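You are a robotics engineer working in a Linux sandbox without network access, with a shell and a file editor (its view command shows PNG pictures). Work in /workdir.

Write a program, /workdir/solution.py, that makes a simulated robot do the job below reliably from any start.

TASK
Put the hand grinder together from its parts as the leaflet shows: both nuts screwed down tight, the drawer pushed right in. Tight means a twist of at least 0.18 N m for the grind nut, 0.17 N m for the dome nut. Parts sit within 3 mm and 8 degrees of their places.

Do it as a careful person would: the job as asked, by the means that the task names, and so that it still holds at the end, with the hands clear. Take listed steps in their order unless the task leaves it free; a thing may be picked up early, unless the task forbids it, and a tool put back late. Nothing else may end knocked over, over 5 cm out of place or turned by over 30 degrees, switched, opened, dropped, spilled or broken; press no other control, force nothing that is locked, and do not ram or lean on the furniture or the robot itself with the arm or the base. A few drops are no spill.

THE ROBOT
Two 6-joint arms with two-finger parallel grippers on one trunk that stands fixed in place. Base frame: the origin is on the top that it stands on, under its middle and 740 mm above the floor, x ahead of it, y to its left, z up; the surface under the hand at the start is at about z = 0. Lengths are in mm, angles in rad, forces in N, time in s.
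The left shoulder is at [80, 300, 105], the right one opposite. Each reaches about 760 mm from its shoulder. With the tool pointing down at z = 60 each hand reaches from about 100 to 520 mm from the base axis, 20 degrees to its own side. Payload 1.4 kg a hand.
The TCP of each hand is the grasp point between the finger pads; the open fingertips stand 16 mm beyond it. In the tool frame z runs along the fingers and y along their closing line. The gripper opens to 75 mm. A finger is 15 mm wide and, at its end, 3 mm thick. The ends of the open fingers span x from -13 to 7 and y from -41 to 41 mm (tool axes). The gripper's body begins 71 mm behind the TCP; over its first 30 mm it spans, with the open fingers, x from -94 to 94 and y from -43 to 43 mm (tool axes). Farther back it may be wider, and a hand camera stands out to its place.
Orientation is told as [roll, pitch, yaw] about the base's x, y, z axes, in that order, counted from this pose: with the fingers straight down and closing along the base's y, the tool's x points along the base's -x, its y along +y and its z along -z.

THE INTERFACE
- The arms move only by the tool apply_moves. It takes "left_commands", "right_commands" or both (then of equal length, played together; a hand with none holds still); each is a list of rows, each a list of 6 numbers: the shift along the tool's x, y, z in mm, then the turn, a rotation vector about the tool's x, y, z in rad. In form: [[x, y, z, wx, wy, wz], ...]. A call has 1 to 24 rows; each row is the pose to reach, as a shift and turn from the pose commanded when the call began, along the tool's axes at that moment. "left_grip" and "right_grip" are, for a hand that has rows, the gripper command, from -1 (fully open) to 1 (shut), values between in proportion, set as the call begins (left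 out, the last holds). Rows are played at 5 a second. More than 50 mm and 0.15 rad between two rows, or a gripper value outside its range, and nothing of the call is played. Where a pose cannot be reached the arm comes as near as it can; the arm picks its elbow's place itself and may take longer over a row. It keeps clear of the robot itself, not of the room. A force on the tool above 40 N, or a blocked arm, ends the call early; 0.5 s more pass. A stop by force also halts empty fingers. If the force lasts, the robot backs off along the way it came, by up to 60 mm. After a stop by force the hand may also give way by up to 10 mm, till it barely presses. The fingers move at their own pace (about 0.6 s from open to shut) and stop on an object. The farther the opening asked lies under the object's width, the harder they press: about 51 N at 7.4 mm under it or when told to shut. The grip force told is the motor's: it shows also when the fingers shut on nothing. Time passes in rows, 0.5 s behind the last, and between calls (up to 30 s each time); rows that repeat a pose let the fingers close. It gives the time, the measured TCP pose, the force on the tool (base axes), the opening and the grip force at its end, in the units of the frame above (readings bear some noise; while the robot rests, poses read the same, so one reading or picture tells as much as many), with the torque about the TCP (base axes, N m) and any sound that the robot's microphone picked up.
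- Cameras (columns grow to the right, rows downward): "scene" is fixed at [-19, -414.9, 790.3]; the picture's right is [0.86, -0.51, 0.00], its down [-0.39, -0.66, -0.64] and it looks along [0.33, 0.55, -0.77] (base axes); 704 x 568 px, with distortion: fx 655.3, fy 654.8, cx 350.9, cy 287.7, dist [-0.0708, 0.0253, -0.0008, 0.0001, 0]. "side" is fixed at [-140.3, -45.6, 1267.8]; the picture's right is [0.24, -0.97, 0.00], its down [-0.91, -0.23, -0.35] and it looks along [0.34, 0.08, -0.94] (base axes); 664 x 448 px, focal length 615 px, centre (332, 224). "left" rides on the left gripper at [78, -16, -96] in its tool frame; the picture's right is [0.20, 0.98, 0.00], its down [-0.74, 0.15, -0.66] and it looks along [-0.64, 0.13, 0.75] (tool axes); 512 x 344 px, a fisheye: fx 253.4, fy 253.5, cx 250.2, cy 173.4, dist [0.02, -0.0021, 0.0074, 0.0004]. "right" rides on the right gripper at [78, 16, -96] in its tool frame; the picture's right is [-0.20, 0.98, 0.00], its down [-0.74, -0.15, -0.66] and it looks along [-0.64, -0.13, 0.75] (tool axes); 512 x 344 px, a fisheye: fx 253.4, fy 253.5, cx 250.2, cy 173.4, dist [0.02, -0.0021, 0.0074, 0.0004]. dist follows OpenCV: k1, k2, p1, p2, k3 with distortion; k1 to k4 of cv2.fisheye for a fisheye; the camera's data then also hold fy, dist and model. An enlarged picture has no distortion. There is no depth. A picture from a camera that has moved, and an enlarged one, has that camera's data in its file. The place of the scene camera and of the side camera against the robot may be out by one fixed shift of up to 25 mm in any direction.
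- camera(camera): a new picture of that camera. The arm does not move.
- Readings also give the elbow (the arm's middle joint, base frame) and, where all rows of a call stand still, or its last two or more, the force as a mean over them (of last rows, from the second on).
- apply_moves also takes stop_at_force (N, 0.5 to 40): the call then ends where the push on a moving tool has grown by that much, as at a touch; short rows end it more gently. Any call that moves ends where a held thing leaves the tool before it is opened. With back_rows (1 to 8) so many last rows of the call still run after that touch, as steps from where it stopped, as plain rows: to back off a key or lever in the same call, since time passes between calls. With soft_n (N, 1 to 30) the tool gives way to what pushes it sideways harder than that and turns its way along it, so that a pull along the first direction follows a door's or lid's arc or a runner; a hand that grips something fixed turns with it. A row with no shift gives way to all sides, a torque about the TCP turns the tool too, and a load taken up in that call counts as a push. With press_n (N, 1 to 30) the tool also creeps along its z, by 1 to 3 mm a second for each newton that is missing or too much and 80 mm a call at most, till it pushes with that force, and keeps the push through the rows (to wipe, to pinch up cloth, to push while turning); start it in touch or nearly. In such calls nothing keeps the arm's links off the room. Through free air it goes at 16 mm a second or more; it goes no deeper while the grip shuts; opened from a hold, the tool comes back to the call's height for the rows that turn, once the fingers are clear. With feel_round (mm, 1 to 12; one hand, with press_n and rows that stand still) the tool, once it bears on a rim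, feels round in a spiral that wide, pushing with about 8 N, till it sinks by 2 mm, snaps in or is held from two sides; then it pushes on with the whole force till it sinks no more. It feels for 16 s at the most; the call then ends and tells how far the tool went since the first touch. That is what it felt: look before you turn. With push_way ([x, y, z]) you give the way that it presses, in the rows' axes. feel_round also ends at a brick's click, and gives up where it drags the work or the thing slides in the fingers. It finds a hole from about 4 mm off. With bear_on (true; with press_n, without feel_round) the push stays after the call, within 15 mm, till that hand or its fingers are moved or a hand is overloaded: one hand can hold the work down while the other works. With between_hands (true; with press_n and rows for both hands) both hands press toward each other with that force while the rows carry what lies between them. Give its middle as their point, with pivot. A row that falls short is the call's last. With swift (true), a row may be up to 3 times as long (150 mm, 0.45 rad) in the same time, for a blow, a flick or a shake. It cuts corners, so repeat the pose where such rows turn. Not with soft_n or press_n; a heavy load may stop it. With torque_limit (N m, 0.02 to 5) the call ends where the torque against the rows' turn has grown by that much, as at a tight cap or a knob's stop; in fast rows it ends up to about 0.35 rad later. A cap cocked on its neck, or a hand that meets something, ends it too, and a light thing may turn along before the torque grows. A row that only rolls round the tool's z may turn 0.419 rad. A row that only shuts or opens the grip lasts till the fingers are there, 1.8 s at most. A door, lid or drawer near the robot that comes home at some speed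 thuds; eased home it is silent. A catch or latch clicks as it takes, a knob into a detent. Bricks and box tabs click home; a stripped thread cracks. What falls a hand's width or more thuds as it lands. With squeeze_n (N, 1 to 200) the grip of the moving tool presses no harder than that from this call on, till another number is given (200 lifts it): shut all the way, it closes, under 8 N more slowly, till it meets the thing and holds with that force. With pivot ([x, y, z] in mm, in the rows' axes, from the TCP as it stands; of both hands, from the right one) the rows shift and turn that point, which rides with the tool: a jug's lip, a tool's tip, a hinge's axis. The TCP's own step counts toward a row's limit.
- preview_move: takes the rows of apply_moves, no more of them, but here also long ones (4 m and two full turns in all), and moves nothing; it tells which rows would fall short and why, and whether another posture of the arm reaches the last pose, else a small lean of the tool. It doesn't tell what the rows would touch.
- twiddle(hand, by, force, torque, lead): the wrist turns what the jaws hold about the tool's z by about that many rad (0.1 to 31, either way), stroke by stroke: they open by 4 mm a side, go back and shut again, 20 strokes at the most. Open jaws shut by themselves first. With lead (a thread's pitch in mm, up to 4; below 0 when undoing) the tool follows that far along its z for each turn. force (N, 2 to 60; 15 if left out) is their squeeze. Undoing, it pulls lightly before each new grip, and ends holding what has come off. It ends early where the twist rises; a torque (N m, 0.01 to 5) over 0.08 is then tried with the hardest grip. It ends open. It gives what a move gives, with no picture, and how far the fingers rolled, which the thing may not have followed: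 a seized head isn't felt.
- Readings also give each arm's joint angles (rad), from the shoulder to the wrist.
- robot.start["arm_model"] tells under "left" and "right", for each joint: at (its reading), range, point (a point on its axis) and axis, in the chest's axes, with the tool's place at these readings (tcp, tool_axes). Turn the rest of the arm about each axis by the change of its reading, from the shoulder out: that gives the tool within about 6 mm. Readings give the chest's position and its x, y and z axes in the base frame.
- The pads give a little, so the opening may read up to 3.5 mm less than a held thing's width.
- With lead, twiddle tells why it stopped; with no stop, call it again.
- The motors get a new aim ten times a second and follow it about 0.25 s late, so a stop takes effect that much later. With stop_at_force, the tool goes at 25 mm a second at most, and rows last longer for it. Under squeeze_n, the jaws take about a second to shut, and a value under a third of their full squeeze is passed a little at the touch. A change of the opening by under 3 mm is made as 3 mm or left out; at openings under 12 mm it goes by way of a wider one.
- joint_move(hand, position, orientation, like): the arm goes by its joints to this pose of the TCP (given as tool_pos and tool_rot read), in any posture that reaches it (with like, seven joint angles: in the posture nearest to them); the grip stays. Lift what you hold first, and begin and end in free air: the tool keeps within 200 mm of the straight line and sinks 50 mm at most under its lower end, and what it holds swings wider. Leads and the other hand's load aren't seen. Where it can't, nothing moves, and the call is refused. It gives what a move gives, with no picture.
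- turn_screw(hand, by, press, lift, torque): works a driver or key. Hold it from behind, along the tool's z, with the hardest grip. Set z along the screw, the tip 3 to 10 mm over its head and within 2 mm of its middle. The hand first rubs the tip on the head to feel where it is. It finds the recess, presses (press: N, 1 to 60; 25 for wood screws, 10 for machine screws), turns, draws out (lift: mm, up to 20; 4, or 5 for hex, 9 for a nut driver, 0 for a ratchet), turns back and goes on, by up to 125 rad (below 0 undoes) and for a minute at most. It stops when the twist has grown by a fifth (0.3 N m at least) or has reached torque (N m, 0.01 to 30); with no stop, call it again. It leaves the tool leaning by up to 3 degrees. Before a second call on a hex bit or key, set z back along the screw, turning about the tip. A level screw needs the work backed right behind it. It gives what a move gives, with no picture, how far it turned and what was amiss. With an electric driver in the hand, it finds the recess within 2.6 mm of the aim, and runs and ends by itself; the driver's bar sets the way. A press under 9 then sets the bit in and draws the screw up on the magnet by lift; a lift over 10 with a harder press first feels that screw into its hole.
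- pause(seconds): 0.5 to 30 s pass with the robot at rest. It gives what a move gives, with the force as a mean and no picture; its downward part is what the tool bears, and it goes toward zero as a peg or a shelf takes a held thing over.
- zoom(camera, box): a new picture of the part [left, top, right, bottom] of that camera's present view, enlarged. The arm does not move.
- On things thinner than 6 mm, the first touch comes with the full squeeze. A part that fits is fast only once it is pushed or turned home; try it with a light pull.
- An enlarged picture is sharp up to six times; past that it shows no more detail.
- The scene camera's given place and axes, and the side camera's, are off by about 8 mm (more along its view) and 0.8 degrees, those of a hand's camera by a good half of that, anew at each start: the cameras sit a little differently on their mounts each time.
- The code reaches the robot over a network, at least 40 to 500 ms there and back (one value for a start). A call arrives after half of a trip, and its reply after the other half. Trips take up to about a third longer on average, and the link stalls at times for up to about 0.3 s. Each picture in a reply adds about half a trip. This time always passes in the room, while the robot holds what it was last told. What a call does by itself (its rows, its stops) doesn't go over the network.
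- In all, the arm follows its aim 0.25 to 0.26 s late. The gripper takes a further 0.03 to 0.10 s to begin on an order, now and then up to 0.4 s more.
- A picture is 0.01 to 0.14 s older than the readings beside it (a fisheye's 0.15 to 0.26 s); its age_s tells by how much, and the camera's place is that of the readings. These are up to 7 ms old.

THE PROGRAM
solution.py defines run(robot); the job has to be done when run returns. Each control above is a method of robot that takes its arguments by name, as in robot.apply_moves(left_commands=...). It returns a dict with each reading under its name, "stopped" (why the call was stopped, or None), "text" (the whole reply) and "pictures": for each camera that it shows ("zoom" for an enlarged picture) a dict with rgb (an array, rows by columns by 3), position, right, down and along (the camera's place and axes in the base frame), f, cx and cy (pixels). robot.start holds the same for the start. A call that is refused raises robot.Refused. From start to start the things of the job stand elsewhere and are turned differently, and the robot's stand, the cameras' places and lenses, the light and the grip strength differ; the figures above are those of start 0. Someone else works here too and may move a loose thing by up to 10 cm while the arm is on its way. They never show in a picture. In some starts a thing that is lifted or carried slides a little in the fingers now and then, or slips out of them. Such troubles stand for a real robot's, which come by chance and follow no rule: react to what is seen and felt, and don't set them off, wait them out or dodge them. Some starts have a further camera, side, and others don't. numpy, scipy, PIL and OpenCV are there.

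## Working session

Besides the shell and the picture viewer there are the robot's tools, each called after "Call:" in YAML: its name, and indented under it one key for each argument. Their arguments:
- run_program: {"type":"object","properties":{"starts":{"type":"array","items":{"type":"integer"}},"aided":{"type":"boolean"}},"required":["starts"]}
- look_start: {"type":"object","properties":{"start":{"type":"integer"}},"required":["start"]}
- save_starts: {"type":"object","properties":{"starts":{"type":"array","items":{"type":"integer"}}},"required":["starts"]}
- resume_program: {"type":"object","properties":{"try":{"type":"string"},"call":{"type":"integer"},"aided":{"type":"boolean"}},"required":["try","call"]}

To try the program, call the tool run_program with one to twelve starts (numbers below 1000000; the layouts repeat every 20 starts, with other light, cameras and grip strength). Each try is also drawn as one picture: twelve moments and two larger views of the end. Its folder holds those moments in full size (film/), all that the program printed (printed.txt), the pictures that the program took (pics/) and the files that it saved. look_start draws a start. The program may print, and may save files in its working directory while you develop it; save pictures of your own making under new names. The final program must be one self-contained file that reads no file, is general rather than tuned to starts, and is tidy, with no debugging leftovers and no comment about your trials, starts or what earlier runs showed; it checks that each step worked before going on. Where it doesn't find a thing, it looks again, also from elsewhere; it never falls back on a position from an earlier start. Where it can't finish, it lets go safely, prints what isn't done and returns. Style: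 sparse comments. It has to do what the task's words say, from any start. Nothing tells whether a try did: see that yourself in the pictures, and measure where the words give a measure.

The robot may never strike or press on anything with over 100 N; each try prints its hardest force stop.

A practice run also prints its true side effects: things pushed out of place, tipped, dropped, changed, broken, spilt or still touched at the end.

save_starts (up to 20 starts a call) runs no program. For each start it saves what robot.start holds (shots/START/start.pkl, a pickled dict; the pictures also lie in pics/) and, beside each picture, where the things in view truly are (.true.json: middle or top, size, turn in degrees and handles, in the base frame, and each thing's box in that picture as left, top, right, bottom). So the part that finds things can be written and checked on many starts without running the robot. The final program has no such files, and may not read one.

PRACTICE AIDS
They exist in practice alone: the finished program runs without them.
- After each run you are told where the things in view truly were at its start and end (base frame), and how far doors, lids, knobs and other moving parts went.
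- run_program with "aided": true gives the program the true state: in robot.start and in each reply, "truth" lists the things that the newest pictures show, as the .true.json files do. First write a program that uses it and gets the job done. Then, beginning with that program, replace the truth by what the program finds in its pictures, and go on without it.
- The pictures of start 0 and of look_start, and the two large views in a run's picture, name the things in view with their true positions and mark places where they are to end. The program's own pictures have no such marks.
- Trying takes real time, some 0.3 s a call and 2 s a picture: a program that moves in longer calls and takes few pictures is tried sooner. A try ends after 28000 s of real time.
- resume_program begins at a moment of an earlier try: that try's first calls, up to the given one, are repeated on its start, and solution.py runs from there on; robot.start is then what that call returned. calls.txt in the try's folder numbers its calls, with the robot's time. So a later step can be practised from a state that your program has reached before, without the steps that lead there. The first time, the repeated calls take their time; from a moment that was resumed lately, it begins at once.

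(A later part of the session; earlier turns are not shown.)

Call:
run_program:
  starts: [102,103,104,105,106,107,108,110,111,112,113,114]

```text
start 102: the program ran to its end; ended at 1148 s after 592 calls; force stops 0; side effects: none; picture: runs/047_start102/film.png
truly, at the start (base frame, mm): hand grinder body middle [368.0, -41.0, 93.0], turned -91.0 degrees; cone burr middle [304.0, 135.0, 21.0], turned -152.0 degrees; ring burr middle [309.0, 223.0, 16.0], turned 144.0 degrees; copper hopper middle [415.0, 89.0, 36.0], turned -96.0 degrees; lock ring middle [176.0, 16.0, 5.0], turned 162.0 degrees; hand grinder crank middle [225.0, -17.0, 28.0], turned 75.0 degrees; hand grinder drawer middle [412.0, -229.0, 31.0], turned 142.0 degrees; grind nut middle [182.0, -130.0, 12.0], turned 71.0 degrees; dome nut middle [278.0, -275.0, 20.0], turned 28.0 degrees; green staff t-shirt middle [399.0, 412.0, 40.0], its own corners (two of the hem, then the upper outer ends) [[461.0, 303.0, 2.0], [280.0, 430.0, 2.0], [285.0, 413.0, 19.0], [452.0, 413.0, 1.0]], the middle of its top edge [327.0, 470.0, 11.0], 14% lying open; grinder parts board middle [330.0, -40.0, 5.0], turned -91.0 degrees; grinder leaflet middle [602.0, -63.0, 133.0], turned -92.0 degrees; label roll middle [817.0, 264.0, 189.0], turned 89.0 degrees
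truly, at the end (base frame, mm): hand grinder body middle [368.0, -41.0, 93.0], turned -91.0 degrees; cone burr middle [365.0, -41.0, 85.0], turned -167.0 degrees; ring burr middle [364.0, -41.0, 84.0], turned 53.0 degrees; copper hopper middle [364.0, -41.0, 108.0], turned -89.0 degrees; lock ring middle [365.0, -41.0, 149.0], turned -73.0 degrees; hand grinder crank middle [364.0, -83.0, 172.0], turned -92.0 degrees; hand grinder drawer middle [342.0, -40.0, 45.0], turned -91.0 degrees; grind nut middle [365.0, -41.0, 139.0], turned -35.0 degrees; dome nut middle [365.0, -41.0, 176.0], turned 69.0 degrees; green staff t-shirt middle [399.0, 412.0, 40.0], its own corners (two of the hem, then the upper outer ends) [[461.0, 303.0, 2.0], [280.0, 430.0, 2.0], [285.0, 413.0, 19.0], [452.0, 413.0, 1.0]], the middle of its top edge [327.0, 469.0, 11.0], 14% lying open; grinder parts board middle [330.0, -40.0, 5.0], turned -91.0 degrees
Done: the body turned to where it can be worked on
Done: the cone burr fitted
Done: the ring burr fitted
Done: the hopper fitted
Done: the grind nut fitted
Done: the grind nut tightened
Done: the lock ring fitted
Done: room made for the crank
Done: the crank fitted
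Done: the dome nut fitted
Done: the dome nut run down
Done: the crank lined up
Done: the dome nut tightened
Done: the drawer fitted
Done: the drawer pushed in

start 103: the program ran to its end; ended at 563 s after 301 calls; force stops 0; side effects: none; picture: runs/047_start103/film.png
truly, at the start (base frame, mm): hand grinder body middle [384.0, 58.0, 93.0], turned 163.0 degrees; cone burr middle [147.0, 273.0, 16.0], turned 70.0 degrees; ring burr middle [188.0, 8.0, 20.0], turned 110.0 degrees; copper hopper middle [380.0, 239.0, 36.0], turned -138.0 degrees; lock ring middle [246.0, 110.0, 15.0], turned -115.0 degrees; hand grinder crank middle [303.0, -110.0, 28.0], turned -84.0 degrees; hand grinder drawer middle [409.0, -108.0, 31.0], turned -84.0 degrees; grind nut middle [123.0, 4.0, 5.0], turned -39.0 degrees; dome nut middle [147.0, -175.0, 11.0], turned -119.0 degrees; green staff t-shirt middle [333.0, 533.0, 40.0], its own corners (two of the hem, then the upper outer ends) [[410.0, 434.0, 2.0], [213.0, 535.0, 2.0], [220.0, 519.0, 19.0], [385.0, 541.0, 1.0]], the middle of its top edge [254.0, 580.0, 11.0], 14% lying open; grinder leaflet middle [588.0, 114.0, 133.0], turned -87.0 degrees; grinder parts board middle [323.0, 50.0, 5.0], turned -84.0 degrees; label roll middle [767.0, 443.0, 189.0], turned 96.0 degrees; coffee filter bag middle [793.0, 211.0, 168.0], turned 108.0 degrees
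truly, at the end (base frame, mm): hand grinder body middle [384.0, 59.0, 93.0], turned 163.0 degrees; cone burr middle [147.0, 273.0, 16.0], turned 70.0 degrees; ring burr middle [188.0, 8.0, 20.0], turned 110.0 degrees; copper hopper middle [380.0, 239.0, 36.0], turned -138.0 degrees; lock ring middle [246.0, 110.0, 15.0], turned -115.0 degrees; hand grinder crank middle [303.0, -110.0, 28.0], turned -84.0 degrees; hand grinder drawer middle [409.0, -108.0, 31.0], turned -84.0 degrees; grind nut middle [123.0, 4.0, 5.0], turned -39.0 degrees; dome nut middle [147.0, -175.0, 11.0], turned -119.0 degrees; grinder parts board middle [323.0, 50.0, 5.0], turned -84.0 degrees; grinder leaflet middle [588.0, 114.0, 133.0], turned -87.0 degrees
Stopped, as it did not work in several tries. Not done: the body turned to where it can be worked on; the cone burr fitted; the ring burr fitted; the hopper fitted; the grind nut fitted; the grind nut tightened; the lock ring fitted; room made for the crank; the crank fitted; the dome nut fitted; the dome nut run down; the crank lined up; the dome nut tightened; the drawer fitted; the drawer pushed in

start 104: the program ran to its end; ended at 1090 s after 569 calls; force stops 0; side effects: none; picture: runs/047_start104/film.png
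truly, at the start (base frame, mm): hand grinder body middle [338.0, 36.0, 93.0], turned -97.0 degrees; cone burr middle [303.0, 251.0, 21.0], turned -53.0 degrees; ring burr middle [218.0, 180.0, 20.0], turned -91.0 degrees; copper hopper middle [433.0, 230.0, 36.0], turned 170.0 degrees; lock ring middle [235.0, 71.0, 15.0], turned -174.0 degrees; hand grinder crank middle [125.0, 16.0, 13.0], turned 86.0 degrees; hand grinder drawer middle [351.0, -132.0, 31.0], turned -97.0 degrees; grind nut middle [234.0, -38.0, 15.0], turned 154.0 degrees; dome nut middle [234.0, -194.0, 20.0], turned 43.0 degrees; green staff t-shirt middle [408.0, 474.0, 40.0], its own corners (two of the hem, then the upper outer ends) [[461.0, 360.0, 2.0], [291.0, 502.0, 2.0], [295.0, 485.0, 19.0], [461.0, 471.0, 1.0]], the middle of its top edge [342.0, 537.0, 11.0], 14% lying open; grinder parts board middle [300.0, 40.0, 5.0], turned -97.0 degrees; grinder leaflet middle [570.0, 0.0, 133.0], turned -96.0 degrees; label roll middle [812.0, 291.0, 189.0], turned 84.0 degrees
truly, at the end (base frame, mm): hand grinder body middle [338.0, 35.0, 93.0], turned -97.0 degrees; cone burr middle [334.0, 36.0, 85.0], turned -90.0 degrees; ring burr middle [334.0, 36.0, 84.0], turned -148.0 degrees; copper hopper middle [334.0, 36.0, 108.0], turned 85.0 degrees; lock ring middle [334.0, 36.0, 149.0], turned -157.0 degrees; hand grinder crank middle [330.0, -6.0, 172.0], turned -97.0 degrees; hand grinder drawer middle [312.0, 38.0, 45.0], turned -97.0 degrees; grind nut middle [335.0, 36.0, 139.0], turned 143.0 degrees; dome nut middle [335.0, 36.0, 176.0], turned 94.0 degrees; grinder parts board middle [300.0, 40.0, 5.0], turned -97.0 degrees; green staff t-shirt middle [408.0, 474.0, 40.0],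 its own corners (two of the hem, then the upper outer ends) [[461.0, 360.0, 2.0], [291.0, 502.0, 2.0], [295.0, 485.0, 19.0], [461.0, 471.0, 1.0]], the middle of its top edge [342.0, 537.0, 11.0], 14% lying open
Done: the body turned to where it can be worked on
Done: the cone burr fitted
Done: the ring burr fitted
Done: the hopper fitted
Done: the grind nut fitted
Done: the grind nut tightened
Done: the lock ring fitted
Done: room made for the crank
Done: the crank fitted
Done: the dome nut fitted
Done: the dome nut run down
Done: the crank lined up
Done: the dome nut tightened
Trying again: a part slipped out of the left hand
Done: the drawer fitted
Done: the drawer pushed in

start 105: the program ran to its end; ended at 1448 s after 739 calls; force stops 0; side effects: none; picture: runs/047_start105/film.png
truly, at the start (base frame, mm): hand grinder body middle [384.0, 21.0, 93.0], turned -85.0 degrees; cone burr middle [331.0, 252.0, 21.0], turned -78.0 degrees; ring burr middle [249.0, 7.0, 20.0], turned 43.0 degrees; copper hopper middle [424.0, 227.0, 36.0], turned -85.0 degrees; lock ring middle [311.0, 120.0, 15.0], turned 36.0 degrees; hand grinder crank middle [313.0, -190.0, 28.0], turned 81.0 degrees; hand grinder drawer middle [431.0, -141.0, 31.0], turned -85.0 degrees; grind nut middle [255.0, -92.0, 15.0], turned -85.0 degrees; dome nut middle [228.0, -182.0, 20.0], turned 118.0 degrees; green staff t-shirt middle [349.0, 478.0, 40.0], its own corners (two of the hem, then the upper outer ends) [[426.0, 378.0, 2.0], [228.0, 478.0, 2.0], [236.0, 462.0, 19.0], [401.0, 486.0, 1.0]], the middle of its top edge [270.0, 524.0, 11.0], 14% lying open; grinder parts board middle [346.0, 17.0, 5.0], turned -85.0 degrees; grinder leaflet middle [623.0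, 18.0, 133.0], turned -83.0 degrees; coffee filter bag middle [812.0, 159.0, 168.0], turned 108.0 degrees
truly, at the end (base frame, mm): hand grinder body middle [386.0, 20.0, 93.0], turned -85.0 degrees; cone burr middle [382.0, 20.0, 85.0], turned -91.0 degrees; ring burr middle [382.0, 20.0, 84.0], turned 38.0 degrees; copper hopper middle [382.0, 20.0, 108.0], turned -83.0 degrees; lock ring middle [382.0, 20.0, 149.0], turned 38.0 degrees; hand grinder crank middle [386.0, -22.0, 172.0], turned -86.0 degrees; hand grinder drawer middle [353.0, 17.0, 45.0], turned -83.0 degrees; grind nut middle [382.0, 20.0, 139.0], turned -64.0 degrees; dome nut middle [382.0, 20.0, 176.0], turned 161.0 degrees; green staff t-shirt middle [349.0, 478.0, 40.0], its own corners (two of the hem, then the upper outer ends) [[426.0, 378.0, 2.0], [228.0, 478.0, 2.0], [236.0, 462.0, 19.0], [401.0, 486.0, 1.0]], the middle of its top edge [270.0, 524.0, 11.0], 14% lying open
Done: the body turned to where it can be worked on
Done: the cone burr fitted
Done: the ring burr fitted
Done: the hopper fitted
Done: the grind nut fitted
Done: the grind nut tightened
Done: the lock ring fitted
Done: room made for the crank
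Done: the crank fitted
Done: the dome nut fitted
Done: the dome nut run down
Done: the crank lined up
Done: the dome nut tightened
Done: the drawer fitted
Stopped, as it did not work in several tries. Not done: the drawer pushed in

start 106: the program ran to its end; ended at 1145 s after 568 calls; force stops 0; side effects: none; picture: runs/047_start106/film.png
truly, at the start (base frame, mm): hand grinder body middle [391.0, 33.0, 93.0], turned 87.0 degrees; cone burr middle [268.0, 24.0, 21.0], turned -110.0 degrees; ring burr middle [205.0, 146.0, 20.0], turned 13.0 degrees; copper hopper middle [276.0, -91.0, 36.0], turned 97.0 degrees; lock ring middle [163.0, 11.0, 5.0], turned -88.0 degrees; hand grinder crank middle [270.0, 203.0, 28.0], turned 100.0 degrees; hand grinder drawer middle [425.0, -136.0, 31.0], turned 35.0 degrees; grind nut middle [192.0, -37.0, 15.0], turned 141.0 degrees; dome nut middle [239.0, -174.0, 20.0], turned -166.0 degrees; green staff t-shirt middle [324.0, 455.0, 40.0], its own corners (two of the hem, then the upper outer ends) [[401.0, 355.0, 2.0], [204.0, 456.0, 2.0], [212.0, 440.0, 19.0], [377.0, 463.0, 1.0]], the middle of its top edge [246.0, 501.0, 11.0], 14% lying open; grinder parts board middle [318.0, -3.0, 5.0], turned -83.0 degrees; grinder leaflet middle [591.0, -15.0, 133.0], turned -82.0 degrees; label printer cover middle [758.0, 471.0, 246.0], turned to -0.0 degrees (shut 0.0, open 100.0); coffee filter bag middle [786.0, 134.0, 168.0], turned 108.0 degrees
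truly, at the end (base frame, mm): hand grinder body middle [397.0, 33.0, 93.0], turned -25.0 degrees; cone burr middle [396.0, 30.0, 85.0], turned -117.0 degrees; ring burr middle [395.0, 29.0, 84.0], turned -1.0 degrees; copper hopper middle [395.0, 30.0, 108.0], turned 157.0 degrees; lock ring middle [395.0, 30.0, 149.0], turned 31.0 degrees; hand grinder crank middle [434.0, 11.0, 172.0], turned -27.0 degrees; hand grinder drawer middle [387.0, 9.0, 45.0], turned -24.0 degrees; grind nut middle [396.0, 30.0, 139.0], turned 157.0 degrees; dome nut middle [396.0, 30.0, 176.0], turned -131.0 degrees; green staff t-shirt middle [324.0, 455.0, 40.0], its own corners (two of the hem, then the upper outer ends) [[401.0, 355.0, 2.0], [204.0, 456.0, 2.0], [212.0, 440.0, 19.0], [377.0, 463.0, 1.0]], the middle of its top edge [246.0, 501.0, 11.0], 14% lying open; grinder parts board middle [318.0, -3.0, 5.0], turned -83.0 degrees
truly, parts that move: label printer cover turns from 0 (shut) to 100 (open) degrees: -0 at the start, -0 to -0 on the way, -0 at the end
Done: the body turned to where it can be worked on
Done: the cone burr fitted
Done: the ring burr fitted
Done: the hopper fitted
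Done: the grind nut fitted
Done: the grind nut tightened
Done: the lock ring fitted
Done: room made for the crank
Done: the crank fitted
Done: the dome nut fitted
Done: the dome nut run down
Done: the crank lined up
Done: the dome nut tightened
Done: the drawer fitted
Done: the drawer pushed in

start 107: the program ran to its end; ended at 1114 s after 568 calls; force stops 0; side effects: none; picture: runs/047_start107/film.png
truly, at the start (base frame, mm): hand grinder body middle [434.0, 13.0, 93.0], turned -108.0 degrees; cone burr middle [222.0, -36.0, 21.0], turned 148.0 degrees; ring burr middle [244.0, 275.0, 20.0], turned 109.0 degrees; copper hopper middle [388.0, 239.0, 36.0], turned 36.0 degrees; lock ring middle [234.0, 116.0, 15.0], turned -109.0 degrees; hand grinder crank middle [250.0, 32.0, 28.0], turned -31.0 degrees; hand grinder drawer middle [406.0, -119.0, 31.0], turned -96.0 degrees; grind nut middle [283.0, -53.0, 15.0], turned 54.0 degrees; dome nut middle [200.0, -144.0, 20.0], turned 128.0 degrees; green staff t-shirt middle [472.0, 498.0, 40.0], its own corners (two of the hem, then the upper outer ends) [[525.0, 384.0, 2.0], [354.0, 526.0, 2.0], [358.0, 508.0, 19.0], [524.0, 494.0, 1.0]], the middle of its top edge [405.0, 560.0, 11.0], 14% lying open; grinder parts board middle [353.0, 52.0, 5.0], turned -96.0 degrees; grinder leaflet middle [632.0, 21.0, 133.0], turned -97.0 degrees
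truly, at the end (base frame, mm): hand grinder body middle [434.0, 13.0, 93.0], turned -108.0 degrees; cone burr middle [431.0, 15.0, 85.0], turned 130.0 degrees; ring burr middle [432.0, 14.0, 84.0], turned 134.0 degrees; copper hopper middle [431.0, 14.0, 108.0], turned 73.0 degrees; lock ring middle [431.0, 15.0, 149.0], turned -140.0 degrees; hand grinder crank middle [418.0, -26.0, 172.0], turned -108.0 degrees; hand grinder drawer middle [409.0, 22.0, 45.0], turned -108.0 degrees; grind nut middle [431.0, 15.0, 139.0], turned 94.0 degrees; dome nut middle [431.0, 15.0, 176.0], turned 152.0 degrees; grinder parts board middle [353.0, 52.0, 5.0], turned -96.0 degrees
Done: the body turned to where it can be worked on
Done: the cone burr fitted
Done: the ring burr fitted
Done: the hopper fitted
Done: the grind nut fitted
Done: the grind nut tightened
Done: the lock ring fitted
Done: room made for the crank
Done: the crank fitted
Done: the dome nut fitted
Done: the dome nut run down
Done: the crank lined up
Done: the dome nut tightened
Done: the drawer fitted
Done: the drawer pushed in

start 108: the program ran to its end; ended at 1255 s after 642 calls; force stops 0; side effects: none; picture: runs/047_start108/film.png
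truly, at the start (base frame, mm): hand grinder body middle [395.0, 67.0, 93.0], turned -94.0 degrees; cone burr middle [385.0, 269.0, 21.0], turned 103.0 degrees; ring burr middle [257.0, 97.0, 20.0], turned -3.0 degrees; copper hopper middle [267.0, 308.0, 36.0], turned 125.0 degrees; lock ring middle [253.0, 3.0, 15.0], turned 11.0 degrees; hand grinder crank middle [428.0, 163.0, 28.0], turned -9.0 degrees; hand grinder drawer middle [397.0, -124.0, 31.0], turned 18.0 degrees; grind nut middle [192.0, -7.0, 5.0], turned 104.0 degrees; dome nut middle [189.0, -139.0, 14.0], turned -97.0 degrees; green staff t-shirt middle [434.0, 511.0, 40.0], its own corners (two of the hem, then the upper outer ends) [[493.0, 400.0, 2.0], [315.0, 533.0, 2.0], [320.0, 516.0, 19.0], [487.0, 510.0, 1.0]], the middle of its top edge [364.0, 570.0, 11.0], 14% lying open; grinder parts board middle [357.0, 70.0, 5.0], turned -94.0 degrees; grinder leaflet middle [622.0, 32.0, 133.0], turned -93.0 degrees
truly, at the end (base frame, mm): hand grinder body middle [395.0, 68.0, 93.0], turned -94.0 degrees; cone burr middle [392.0, 68.0, 85.0], turned 147.0 degrees; ring burr middle [391.0, 68.0, 84.0], turned 6.0 degrees; copper hopper middle [391.0, 68.0, 108.0], turned 88.0 degrees; lock ring middle [392.0, 69.0, 149.0], turned 10.0 degrees; hand grinder crank middle [389.0, 26.0, 172.0], turned -94.0 degrees; hand grinder drawer middle [369.0, 69.0, 45.0], turned -94.0 degrees; grind nut middle [392.0, 68.0, 139.0], turned 63.0 degrees; dome nut middle [392.0, 68.0, 176.0], turned 34.0 degrees; grinder parts board middle [357.0, 70.0, 5.0], turned -94.0 degrees
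Done: the body turned to where it can be worked on
Done: the cone burr fitted
Done: the ring burr fitted
Trying again: a part slipped out of the left hand
Trying again: a part slipped out of the left hand
Done: the hopper fitted
Done: the grind nut fitted
Done: the grind nut tightened
Done: the lock ring fitted
Done: room made for the crank
Done: the crank fitted
Done: the dome nut fitted
Done: the dome nut run down
Done: the crank lined up
Done: the dome nut tightened
Done: the drawer fitted
Done: the drawer pushed in

start 110: the program ran to its end; ended at 1230 s after 576 calls; force stops 0; side effects: none; picture: runs/047_start110/film.png
truly, at the start (base frame, mm): hand grinder body middle [387.0, 105.0, 93.0], turned 135.0 degrees; cone burr middle [367.0, 426.0, 11.0], turned 27.0 degrees; ring burr middle [288.0, 293.0, 15.0], turned -76.0 degrees; copper hopper middle [536.0, 198.0, 36.0], turned -16.0 degrees; lock ring middle [320.0, 216.0, 15.0], turned -107.0 degrees; hand grinder crank middle [212.0, 117.0, 28.0], turned 129.0 degrees; hand grinder drawer middle [298.0, -31.0, 31.0], turned 61.0 degrees; grind nut middle [273.0, 189.0, 15.0], turned -179.0 degrees; dome nut middle [182.0, 8.0, 20.0], turned 127.0 degrees; grinder parts board middle [376.0, 154.0, 5.0], turned -130.0 degrees; grinder leaflet middle [493.0, -128.0, 133.0], turned -132.0 degrees; green staff t-shirt middle [724.0, 449.0, 40.0], its own corners (two of the hem, then the upper outer ends) [[702.0, 325.0, 2.0], [644.0, 539.0, 2.0], [637.0, 522.0, 19.0], [765.0, 416.0, 1.0]], the middle of its top edge [705.0, 538.0, 11.0], 14% lying open
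truly, at the end (base frame, mm): hand grinder body middle [394.0, 99.0, 93.0], turned -136.0 degrees; cone burr middle [391.0, 102.0, 85.0], turned -24.0 degrees; ring burr middle [391.0, 102.0, 84.0], turned 175.0 degrees; copper hopper middle [391.0, 102.0, 108.0], turned 46.0 degrees; lock ring middle [392.0, 102.0, 149.0], turned -131.0 degrees; hand grinder crank middle [362.0, 72.0, 172.0], turned -135.0 degrees; hand grinder drawer middle [375.0, 118.0, 45.0], turned -135.0 degrees; grind nut middle [391.0, 102.0, 139.0], turned 151.0 degrees; dome nut middle [391.0, 102.0, 176.0], turned 163.0 degrees; grinder leaflet middle [493.0, -128.0, 133.0], turned -132.0 degrees; grinder parts board middle [376.0, 154.0, 5.0], turned -130.0 degrees
Done: the body turned to where it can be worked on
Done: the cone burr fitted
Done: the ring burr fitted
Done: the hopper fitted
Done: the grind nut fitted
Done: the grind nut tightened
Done: the lock ring fitted
Done: room made for the crank
Done: the crank fitted
Done: the dome nut fitted
Done: the dome nut run down
Done: the crank lined up
Done: the dome nut tightened
Done: the drawer fitted
Done: the drawer pushed in

start 111: the program ran to its end; ended at 1264 s after 565 calls; force stops 0; side effects: none; picture: runs/047_start111/film.png
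truly, at the start (base frame, mm): hand grinder body middle [439.0, 20.0, 93.0], turned -87.0 degrees; cone burr middle [240.0, 177.0, 21.0], turned 100.0 degrees; ring burr middle [226.0, 238.0, 20.0], turned -30.0 degrees; copper hopper middle [211.0, 84.0, 36.0], turned 56.0 degrees; lock ring middle [264.0, -60.0, 15.0], turned 140.0 degrees; hand grinder crank middle [442.0, 154.0, 28.0], turned 161.0 degrees; hand grinder drawer middle [418.0, -119.0, 31.0], turned -88.0 degrees; grind nut middle [286.0, -4.0, 15.0], turned -12.0 degrees; dome nut middle [173.0, -150.0, 11.0], turned 104.0 degrees; green staff t-shirt middle [402.0, 467.0, 40.0], its own corners (two of the hem, then the upper outer ends) [[467.0, 359.0, 2.0], [283.0, 482.0, 2.0], [288.0, 465.0, 19.0], [455.0, 469.0, 1.0]], the middle of its top edge [329.0, 522.0, 11.0], 14% lying open; grinder parts board middle [341.0, 43.0, 5.0], turned -88.0 degrees; grinder leaflet middle [614.0, 13.0, 133.0], turned -90.0 degrees
truly, at the end (base frame, mm): hand grinder body middle [440.0, 19.0, 93.0], turned -88.0 degrees; cone burr middle [437.0, 19.0, 85.0], turned 142.0 degrees; ring burr middle [437.0, 20.0, 84.0], turned -46.0 degrees; copper hopper middle [436.0, 20.0, 108.0], turned 94.0 degrees; lock ring middle [437.0, 20.0, 149.0], turned 167.0 degrees; hand grinder crank middle [446.0, -22.0, 172.0], turned -78.0 degrees; hand grinder drawer middle [414.0, 18.0, 45.0], turned -88.0 degrees; grind nut middle [437.0, 19.0, 139.0], turned 1.0 degrees; dome nut middle [437.0, 19.0, 176.0], turned 128.0 degrees; grinder parts board middle [341.0, 42.0, 5.0], turned -88.0 degrees; green staff t-shirt middle [402.0, 467.0, 40.0], its own corners (two of the hem, then the upper outer ends) [[467.0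, 359.0, 2.0], [283.0, 482.0, 2.0], [288.0, 465.0, 19.0], [455.0, 469.0, 1.0]], the middle of its top edge [329.0, 522.0, 11.0], 14% lying open
Done: the body turned to where it can be worked on
Done: the cone burr fitted
Done: the ring burr fitted
Done: the hopper fitted
Done: the grind nut fitted
Done: the grind nut tightened
Done: the lock ring fitted
Done: room made for the crank
Done: the crank fitted
Done: the dome nut fitted
Done: the dome nut run down
Done: the crank lined up
Done: the dome nut tightened
Done: the drawer fitted
Done: the drawer pushed in

start 112: the program ran to its end; ended at 1066 s after 541 calls; force stops 0; side effects: none; picture: runs/047_start112/film.png
truly, at the start (base frame, mm): hand grinder body middle [382.0, 20.0, 93.0], turned 170.0 degrees; cone burr middle [219.0, 159.0, 21.0], turned -94.0 degrees; ring burr middle [299.0, 255.0, 20.0], turned 123.0 degrees; copper hopper middle [388.0, 168.0, 36.0], turned -94.0 degrees; lock ring middle [259.0, 4.0, 15.0], turned 51.0 degrees; hand grinder crank middle [192.0, -158.0, 28.0], turned -6.0 degrees; hand grinder drawer middle [378.0, -151.0, 31.0], turned -139.0 degrees; grind nut middle [242.0, -83.0, 15.0], turned -24.0 degrees; dome nut middle [246.0, -206.0, 20.0], turned -94.0 degrees; green staff t-shirt middle [411.0, 442.0, 40.0], its own corners (two of the hem, then the upper outer ends) [[475.0, 334.0, 2.0], [292.0, 459.0, 2.0], [298.0, 442.0, 19.0], [464.0, 444.0, 1.0]], the middle of its top edge [339.0, 499.0, 11.0], 14% lying open; grinder leaflet middle [603.0, 92.0, 133.0], turned -91.0 degrees; grinder parts board middle [326.0, 12.0, 5.0], turned -94.0 degrees; label roll middle [831.0, 298.0, 189.0], turned 89.0 degrees
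truly, at the end (base frame, mm): hand grinder body middle [382.0, 20.0, 93.0], turned 170.0 degrees; cone burr middle [383.0, 24.0, 85.0], turned -112.0 degrees; ring burr middle [383.0, 24.0, 84.0], turned 83.0 degrees; copper hopper middle [383.0, 24.0, 108.0], turned 171.0 degrees; lock ring middle [384.0, 23.0, 149.0], turned 72.0 degrees; hand grinder crank middle [342.0, 32.0, 172.0], turned 167.0 degrees; hand grinder drawer middle [388.0, 46.0, 45.0], turned 170.0 degrees; grind nut middle [383.0, 24.0, 139.0], turned -10.0 degrees; dome nut middle [383.0, 24.0, 176.0], turned -55.0 degrees; green staff t-shirt middle [411.0, 442.0, 40.0], its own corners (two of the hem, then the upper outer ends) [[475.0, 334.0, 2.0], [292.0, 459.0, 2.0], [298.0, 442.0, 19.0], [464.0, 444.0, 1.0]], the middle of its top edge [339.0, 499.0, 11.0], 14% lying open; grinder parts board middle [326.0, 12.0, 5.0], turned -94.0 degrees
Done: the body turned to where it can be worked on
Done: the cone burr fitted
Done: the ring burr fitted
Done: the hopper fitted
Done: the grind nut fitted
Done: the grind nut tightened
Done: the lock ring fitted
Done: room made for the crank
Done: the crank fitted
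Done: the dome nut fitted
Done: the dome nut run down
Done: the crank lined up
Done: the dome nut tightened
Done: the drawer fitted
Done: the drawer pushed in

start 113: the program ran to its end; ended at 1274 s after 567 calls; force stops 0; side effects: none; picture: runs/047_start113/film.png
truly, at the start (base frame, mm): hand grinder body middle [383.0, 98.0, 93.0], turned -15.0 degrees; cone burr middle [366.0, 323.0, 21.0], turned 59.0 degrees; ring burr middle [284.0, 252.0, 20.0], turned 19.0 degrees; copper hopper middle [380.0, 237.0, 36.0], turned -91.0 degrees; lock ring middle [166.0, -123.0, 5.0], turned 8.0 degrees; hand grinder crank middle [181.0, -8.0, 28.0], turned -161.0 degrees; hand grinder drawer middle [397.0, -124.0, 31.0], turned -167.0 degrees; grind nut middle [275.0, 28.0, 15.0], turned 92.0 degrees; dome nut middle [240.0, -160.0, 20.0], turned -119.0 degrees; green staff t-shirt middle [392.0, 519.0, 40.0], its own corners (two of the hem, then the upper outer ends) [[455.0, 410.0, 2.0], [273.0, 537.0, 2.0], [278.0, 520.0, 19.0], [445.0, 520.0, 1.0]], the middle of its top edge [320.0, 576.0, 11.0], 14% lying open; grinder parts board middle [326.0, 78.0, 5.0], turned -91.0 degrees; grinder leaflet middle [590.0, 11.0, 133.0], turned -93.0 degrees; label roll middle [811.0, 372.0, 189.0], turned 89.0 degrees; coffee filter bag middle [806.0, 139.0, 168.0], turned 100.0 degrees
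truly, at the end (base frame, mm): hand grinder body middle [382.0, 97.0, 93.0], turned -15.0 degrees; cone burr middle [381.0, 94.0, 85.0], turned 68.0 degrees; ring burr middle [381.0, 94.0, 84.0], turned -21.0 degrees; copper hopper middle [381.0, 95.0, 108.0], turned 167.0 degrees; lock ring middle [381.0, 95.0, 149.0], turned 35.0 degrees; hand grinder crank middle [422.0, 83.0, 172.0], turned -15.0 degrees; hand grinder drawer middle [376.0, 72.0, 45.0], turned -15.0 degrees; grind nut middle [381.0, 94.0, 139.0], turned 128.0 degrees; dome nut middle [381.0, 94.0, 176.0], turned -85.0 degrees; grinder parts board middle [326.0, 78.0, 5.0], turned -91.0 degrees; green staff t-shirt middle [392.0, 519.0, 40.0], its own corners (two of the hem, then the upper outer ends) [[455.0, 410.0, 2.0], [273.0, 537.0, 2.0], [278.0, 520.0, 19.0], [445.0, 520.0, 1.0]], the middle of its top edge [320.0, 576.0, 11.0], 14% lying open
Done: the body turned to where it can be worked on
Done: the cone burr fitted
Done: the ring burr fitted
Done: the hopper fitted
Done: the grind nut fitted
Done: the grind nut tightened
Done: the lock ring fitted
Done: room made for the crank
Done: the crank fitted
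Done: the dome nut fitted
Done: the dome nut run down
Done: the crank lined up
Done: the dome nut tightened
Trying again: a part slipped out of the left hand
Done: the drawer fitted
Done: the drawer pushed in

start 114: the program ran to its end; ended at 1071 s after 556 calls; force stops 0; side effects: none; picture: runs/047_start114/film.png
truly, at the start (base frame, mm): hand grinder body middle [419.0, 69.0, 93.0], turned -83.0 degrees; cone burr middle [324.0, 96.0, 21.0], turned 161.0 degrees; ring burr middle [152.0, 163.0, 15.0], turned -110.0 degrees; copper hopper middle [345.0, 196.0, 36.0], turned -79.0 degrees; lock ring middle [240.0, 70.0, 15.0], turned -63.0 degrees; hand grinder crank middle [308.0, -172.0, 28.0], turned -84.0 degrees; hand grinder drawer middle [401.0, -138.0, 31.0], turned -102.0 degrees; grind nut middle [208.0, -59.0, 15.0], turned -28.0 degrees; dome nut middle [219.0, -225.0, 20.0], turned 53.0 degrees; green staff t-shirt middle [341.0, 445.0, 40.0], its own corners (two of the hem, then the upper outer ends) [[416.0, 344.0, 2.0], [221.0, 448.0, 2.0], [228.0, 432.0, 19.0], [393.0, 452.0, 1.0]], the middle of its top edge [263.0, 492.0, 11.0], 14% lying open; grinder parts board middle [327.0, -12.0, 5.0], turned -84.0 degrees; grinder leaflet middle [600.0, -5.0, 133.0], turned -84.0 degrees; label printer cover middle [775.0, 454.0, 246.0], turned to -0.0 degrees (shut 0.0, open 100.0); coffee filter bag middle [797.0, 117.0, 168.0], turned 107.0 degrees
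truly, at the end (base frame, mm): hand grinder body middle [419.0, 69.0, 93.0], turned -83.0 degrees; cone burr middle [416.0, 68.0, 85.0], turned 141.0 degrees; ring burr middle [415.0, 68.0, 84.0], turned 172.0 degrees; copper hopper middle [415.0, 69.0, 108.0], turned -82.0 degrees; lock ring middle [416.0, 69.0, 149.0], turned -44.0 degrees; hand grinder crank middle [421.0, 27.0, 172.0], turned -84.0 degrees; hand grinder drawer middle [393.0, 67.0, 45.0], turned -83.0 degrees; grind nut middle [416.0, 69.0, 139.0], turned -3.0 degrees; dome nut middle [416.0, 69.0, 176.0], turned 83.0 degrees; green staff t-shirt middle [341.0, 445.0, 40.0], its own corners (two of the hem, then the upper outer ends) [[416.0, 344.0, 2.0], [221.0, 448.0, 2.0], [228.0, 432.0, 19.0], [393.0, 452.0, 1.0]], the middle of its top edge [263.0, 492.0, 11.0], 14% lying open; grinder parts board middle [327.0, -12.0, 5.0], turned -84.0 degrees
truly, parts that move: label printer cover turns from 0 (shut) to 100 (open) degrees: -0 at the start, -0 to -0 on the way, -0 at the end
Done: the body turned to where it can be worked on
Done: the cone burr fitted
Done: the ring burr fitted
Done: the hopper fitted
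Done: the grind nut fitted
Done: the grind nut tightened
Done: the lock ring fitted
Done: room made for the crank
Done: the crank fitted
Done: the dome nut fitted
Done: the dome nut run down
Done: the crank lined up
Done: the dome nut tightened
Done: the drawer fitted
Done: the drawer pushed in
```

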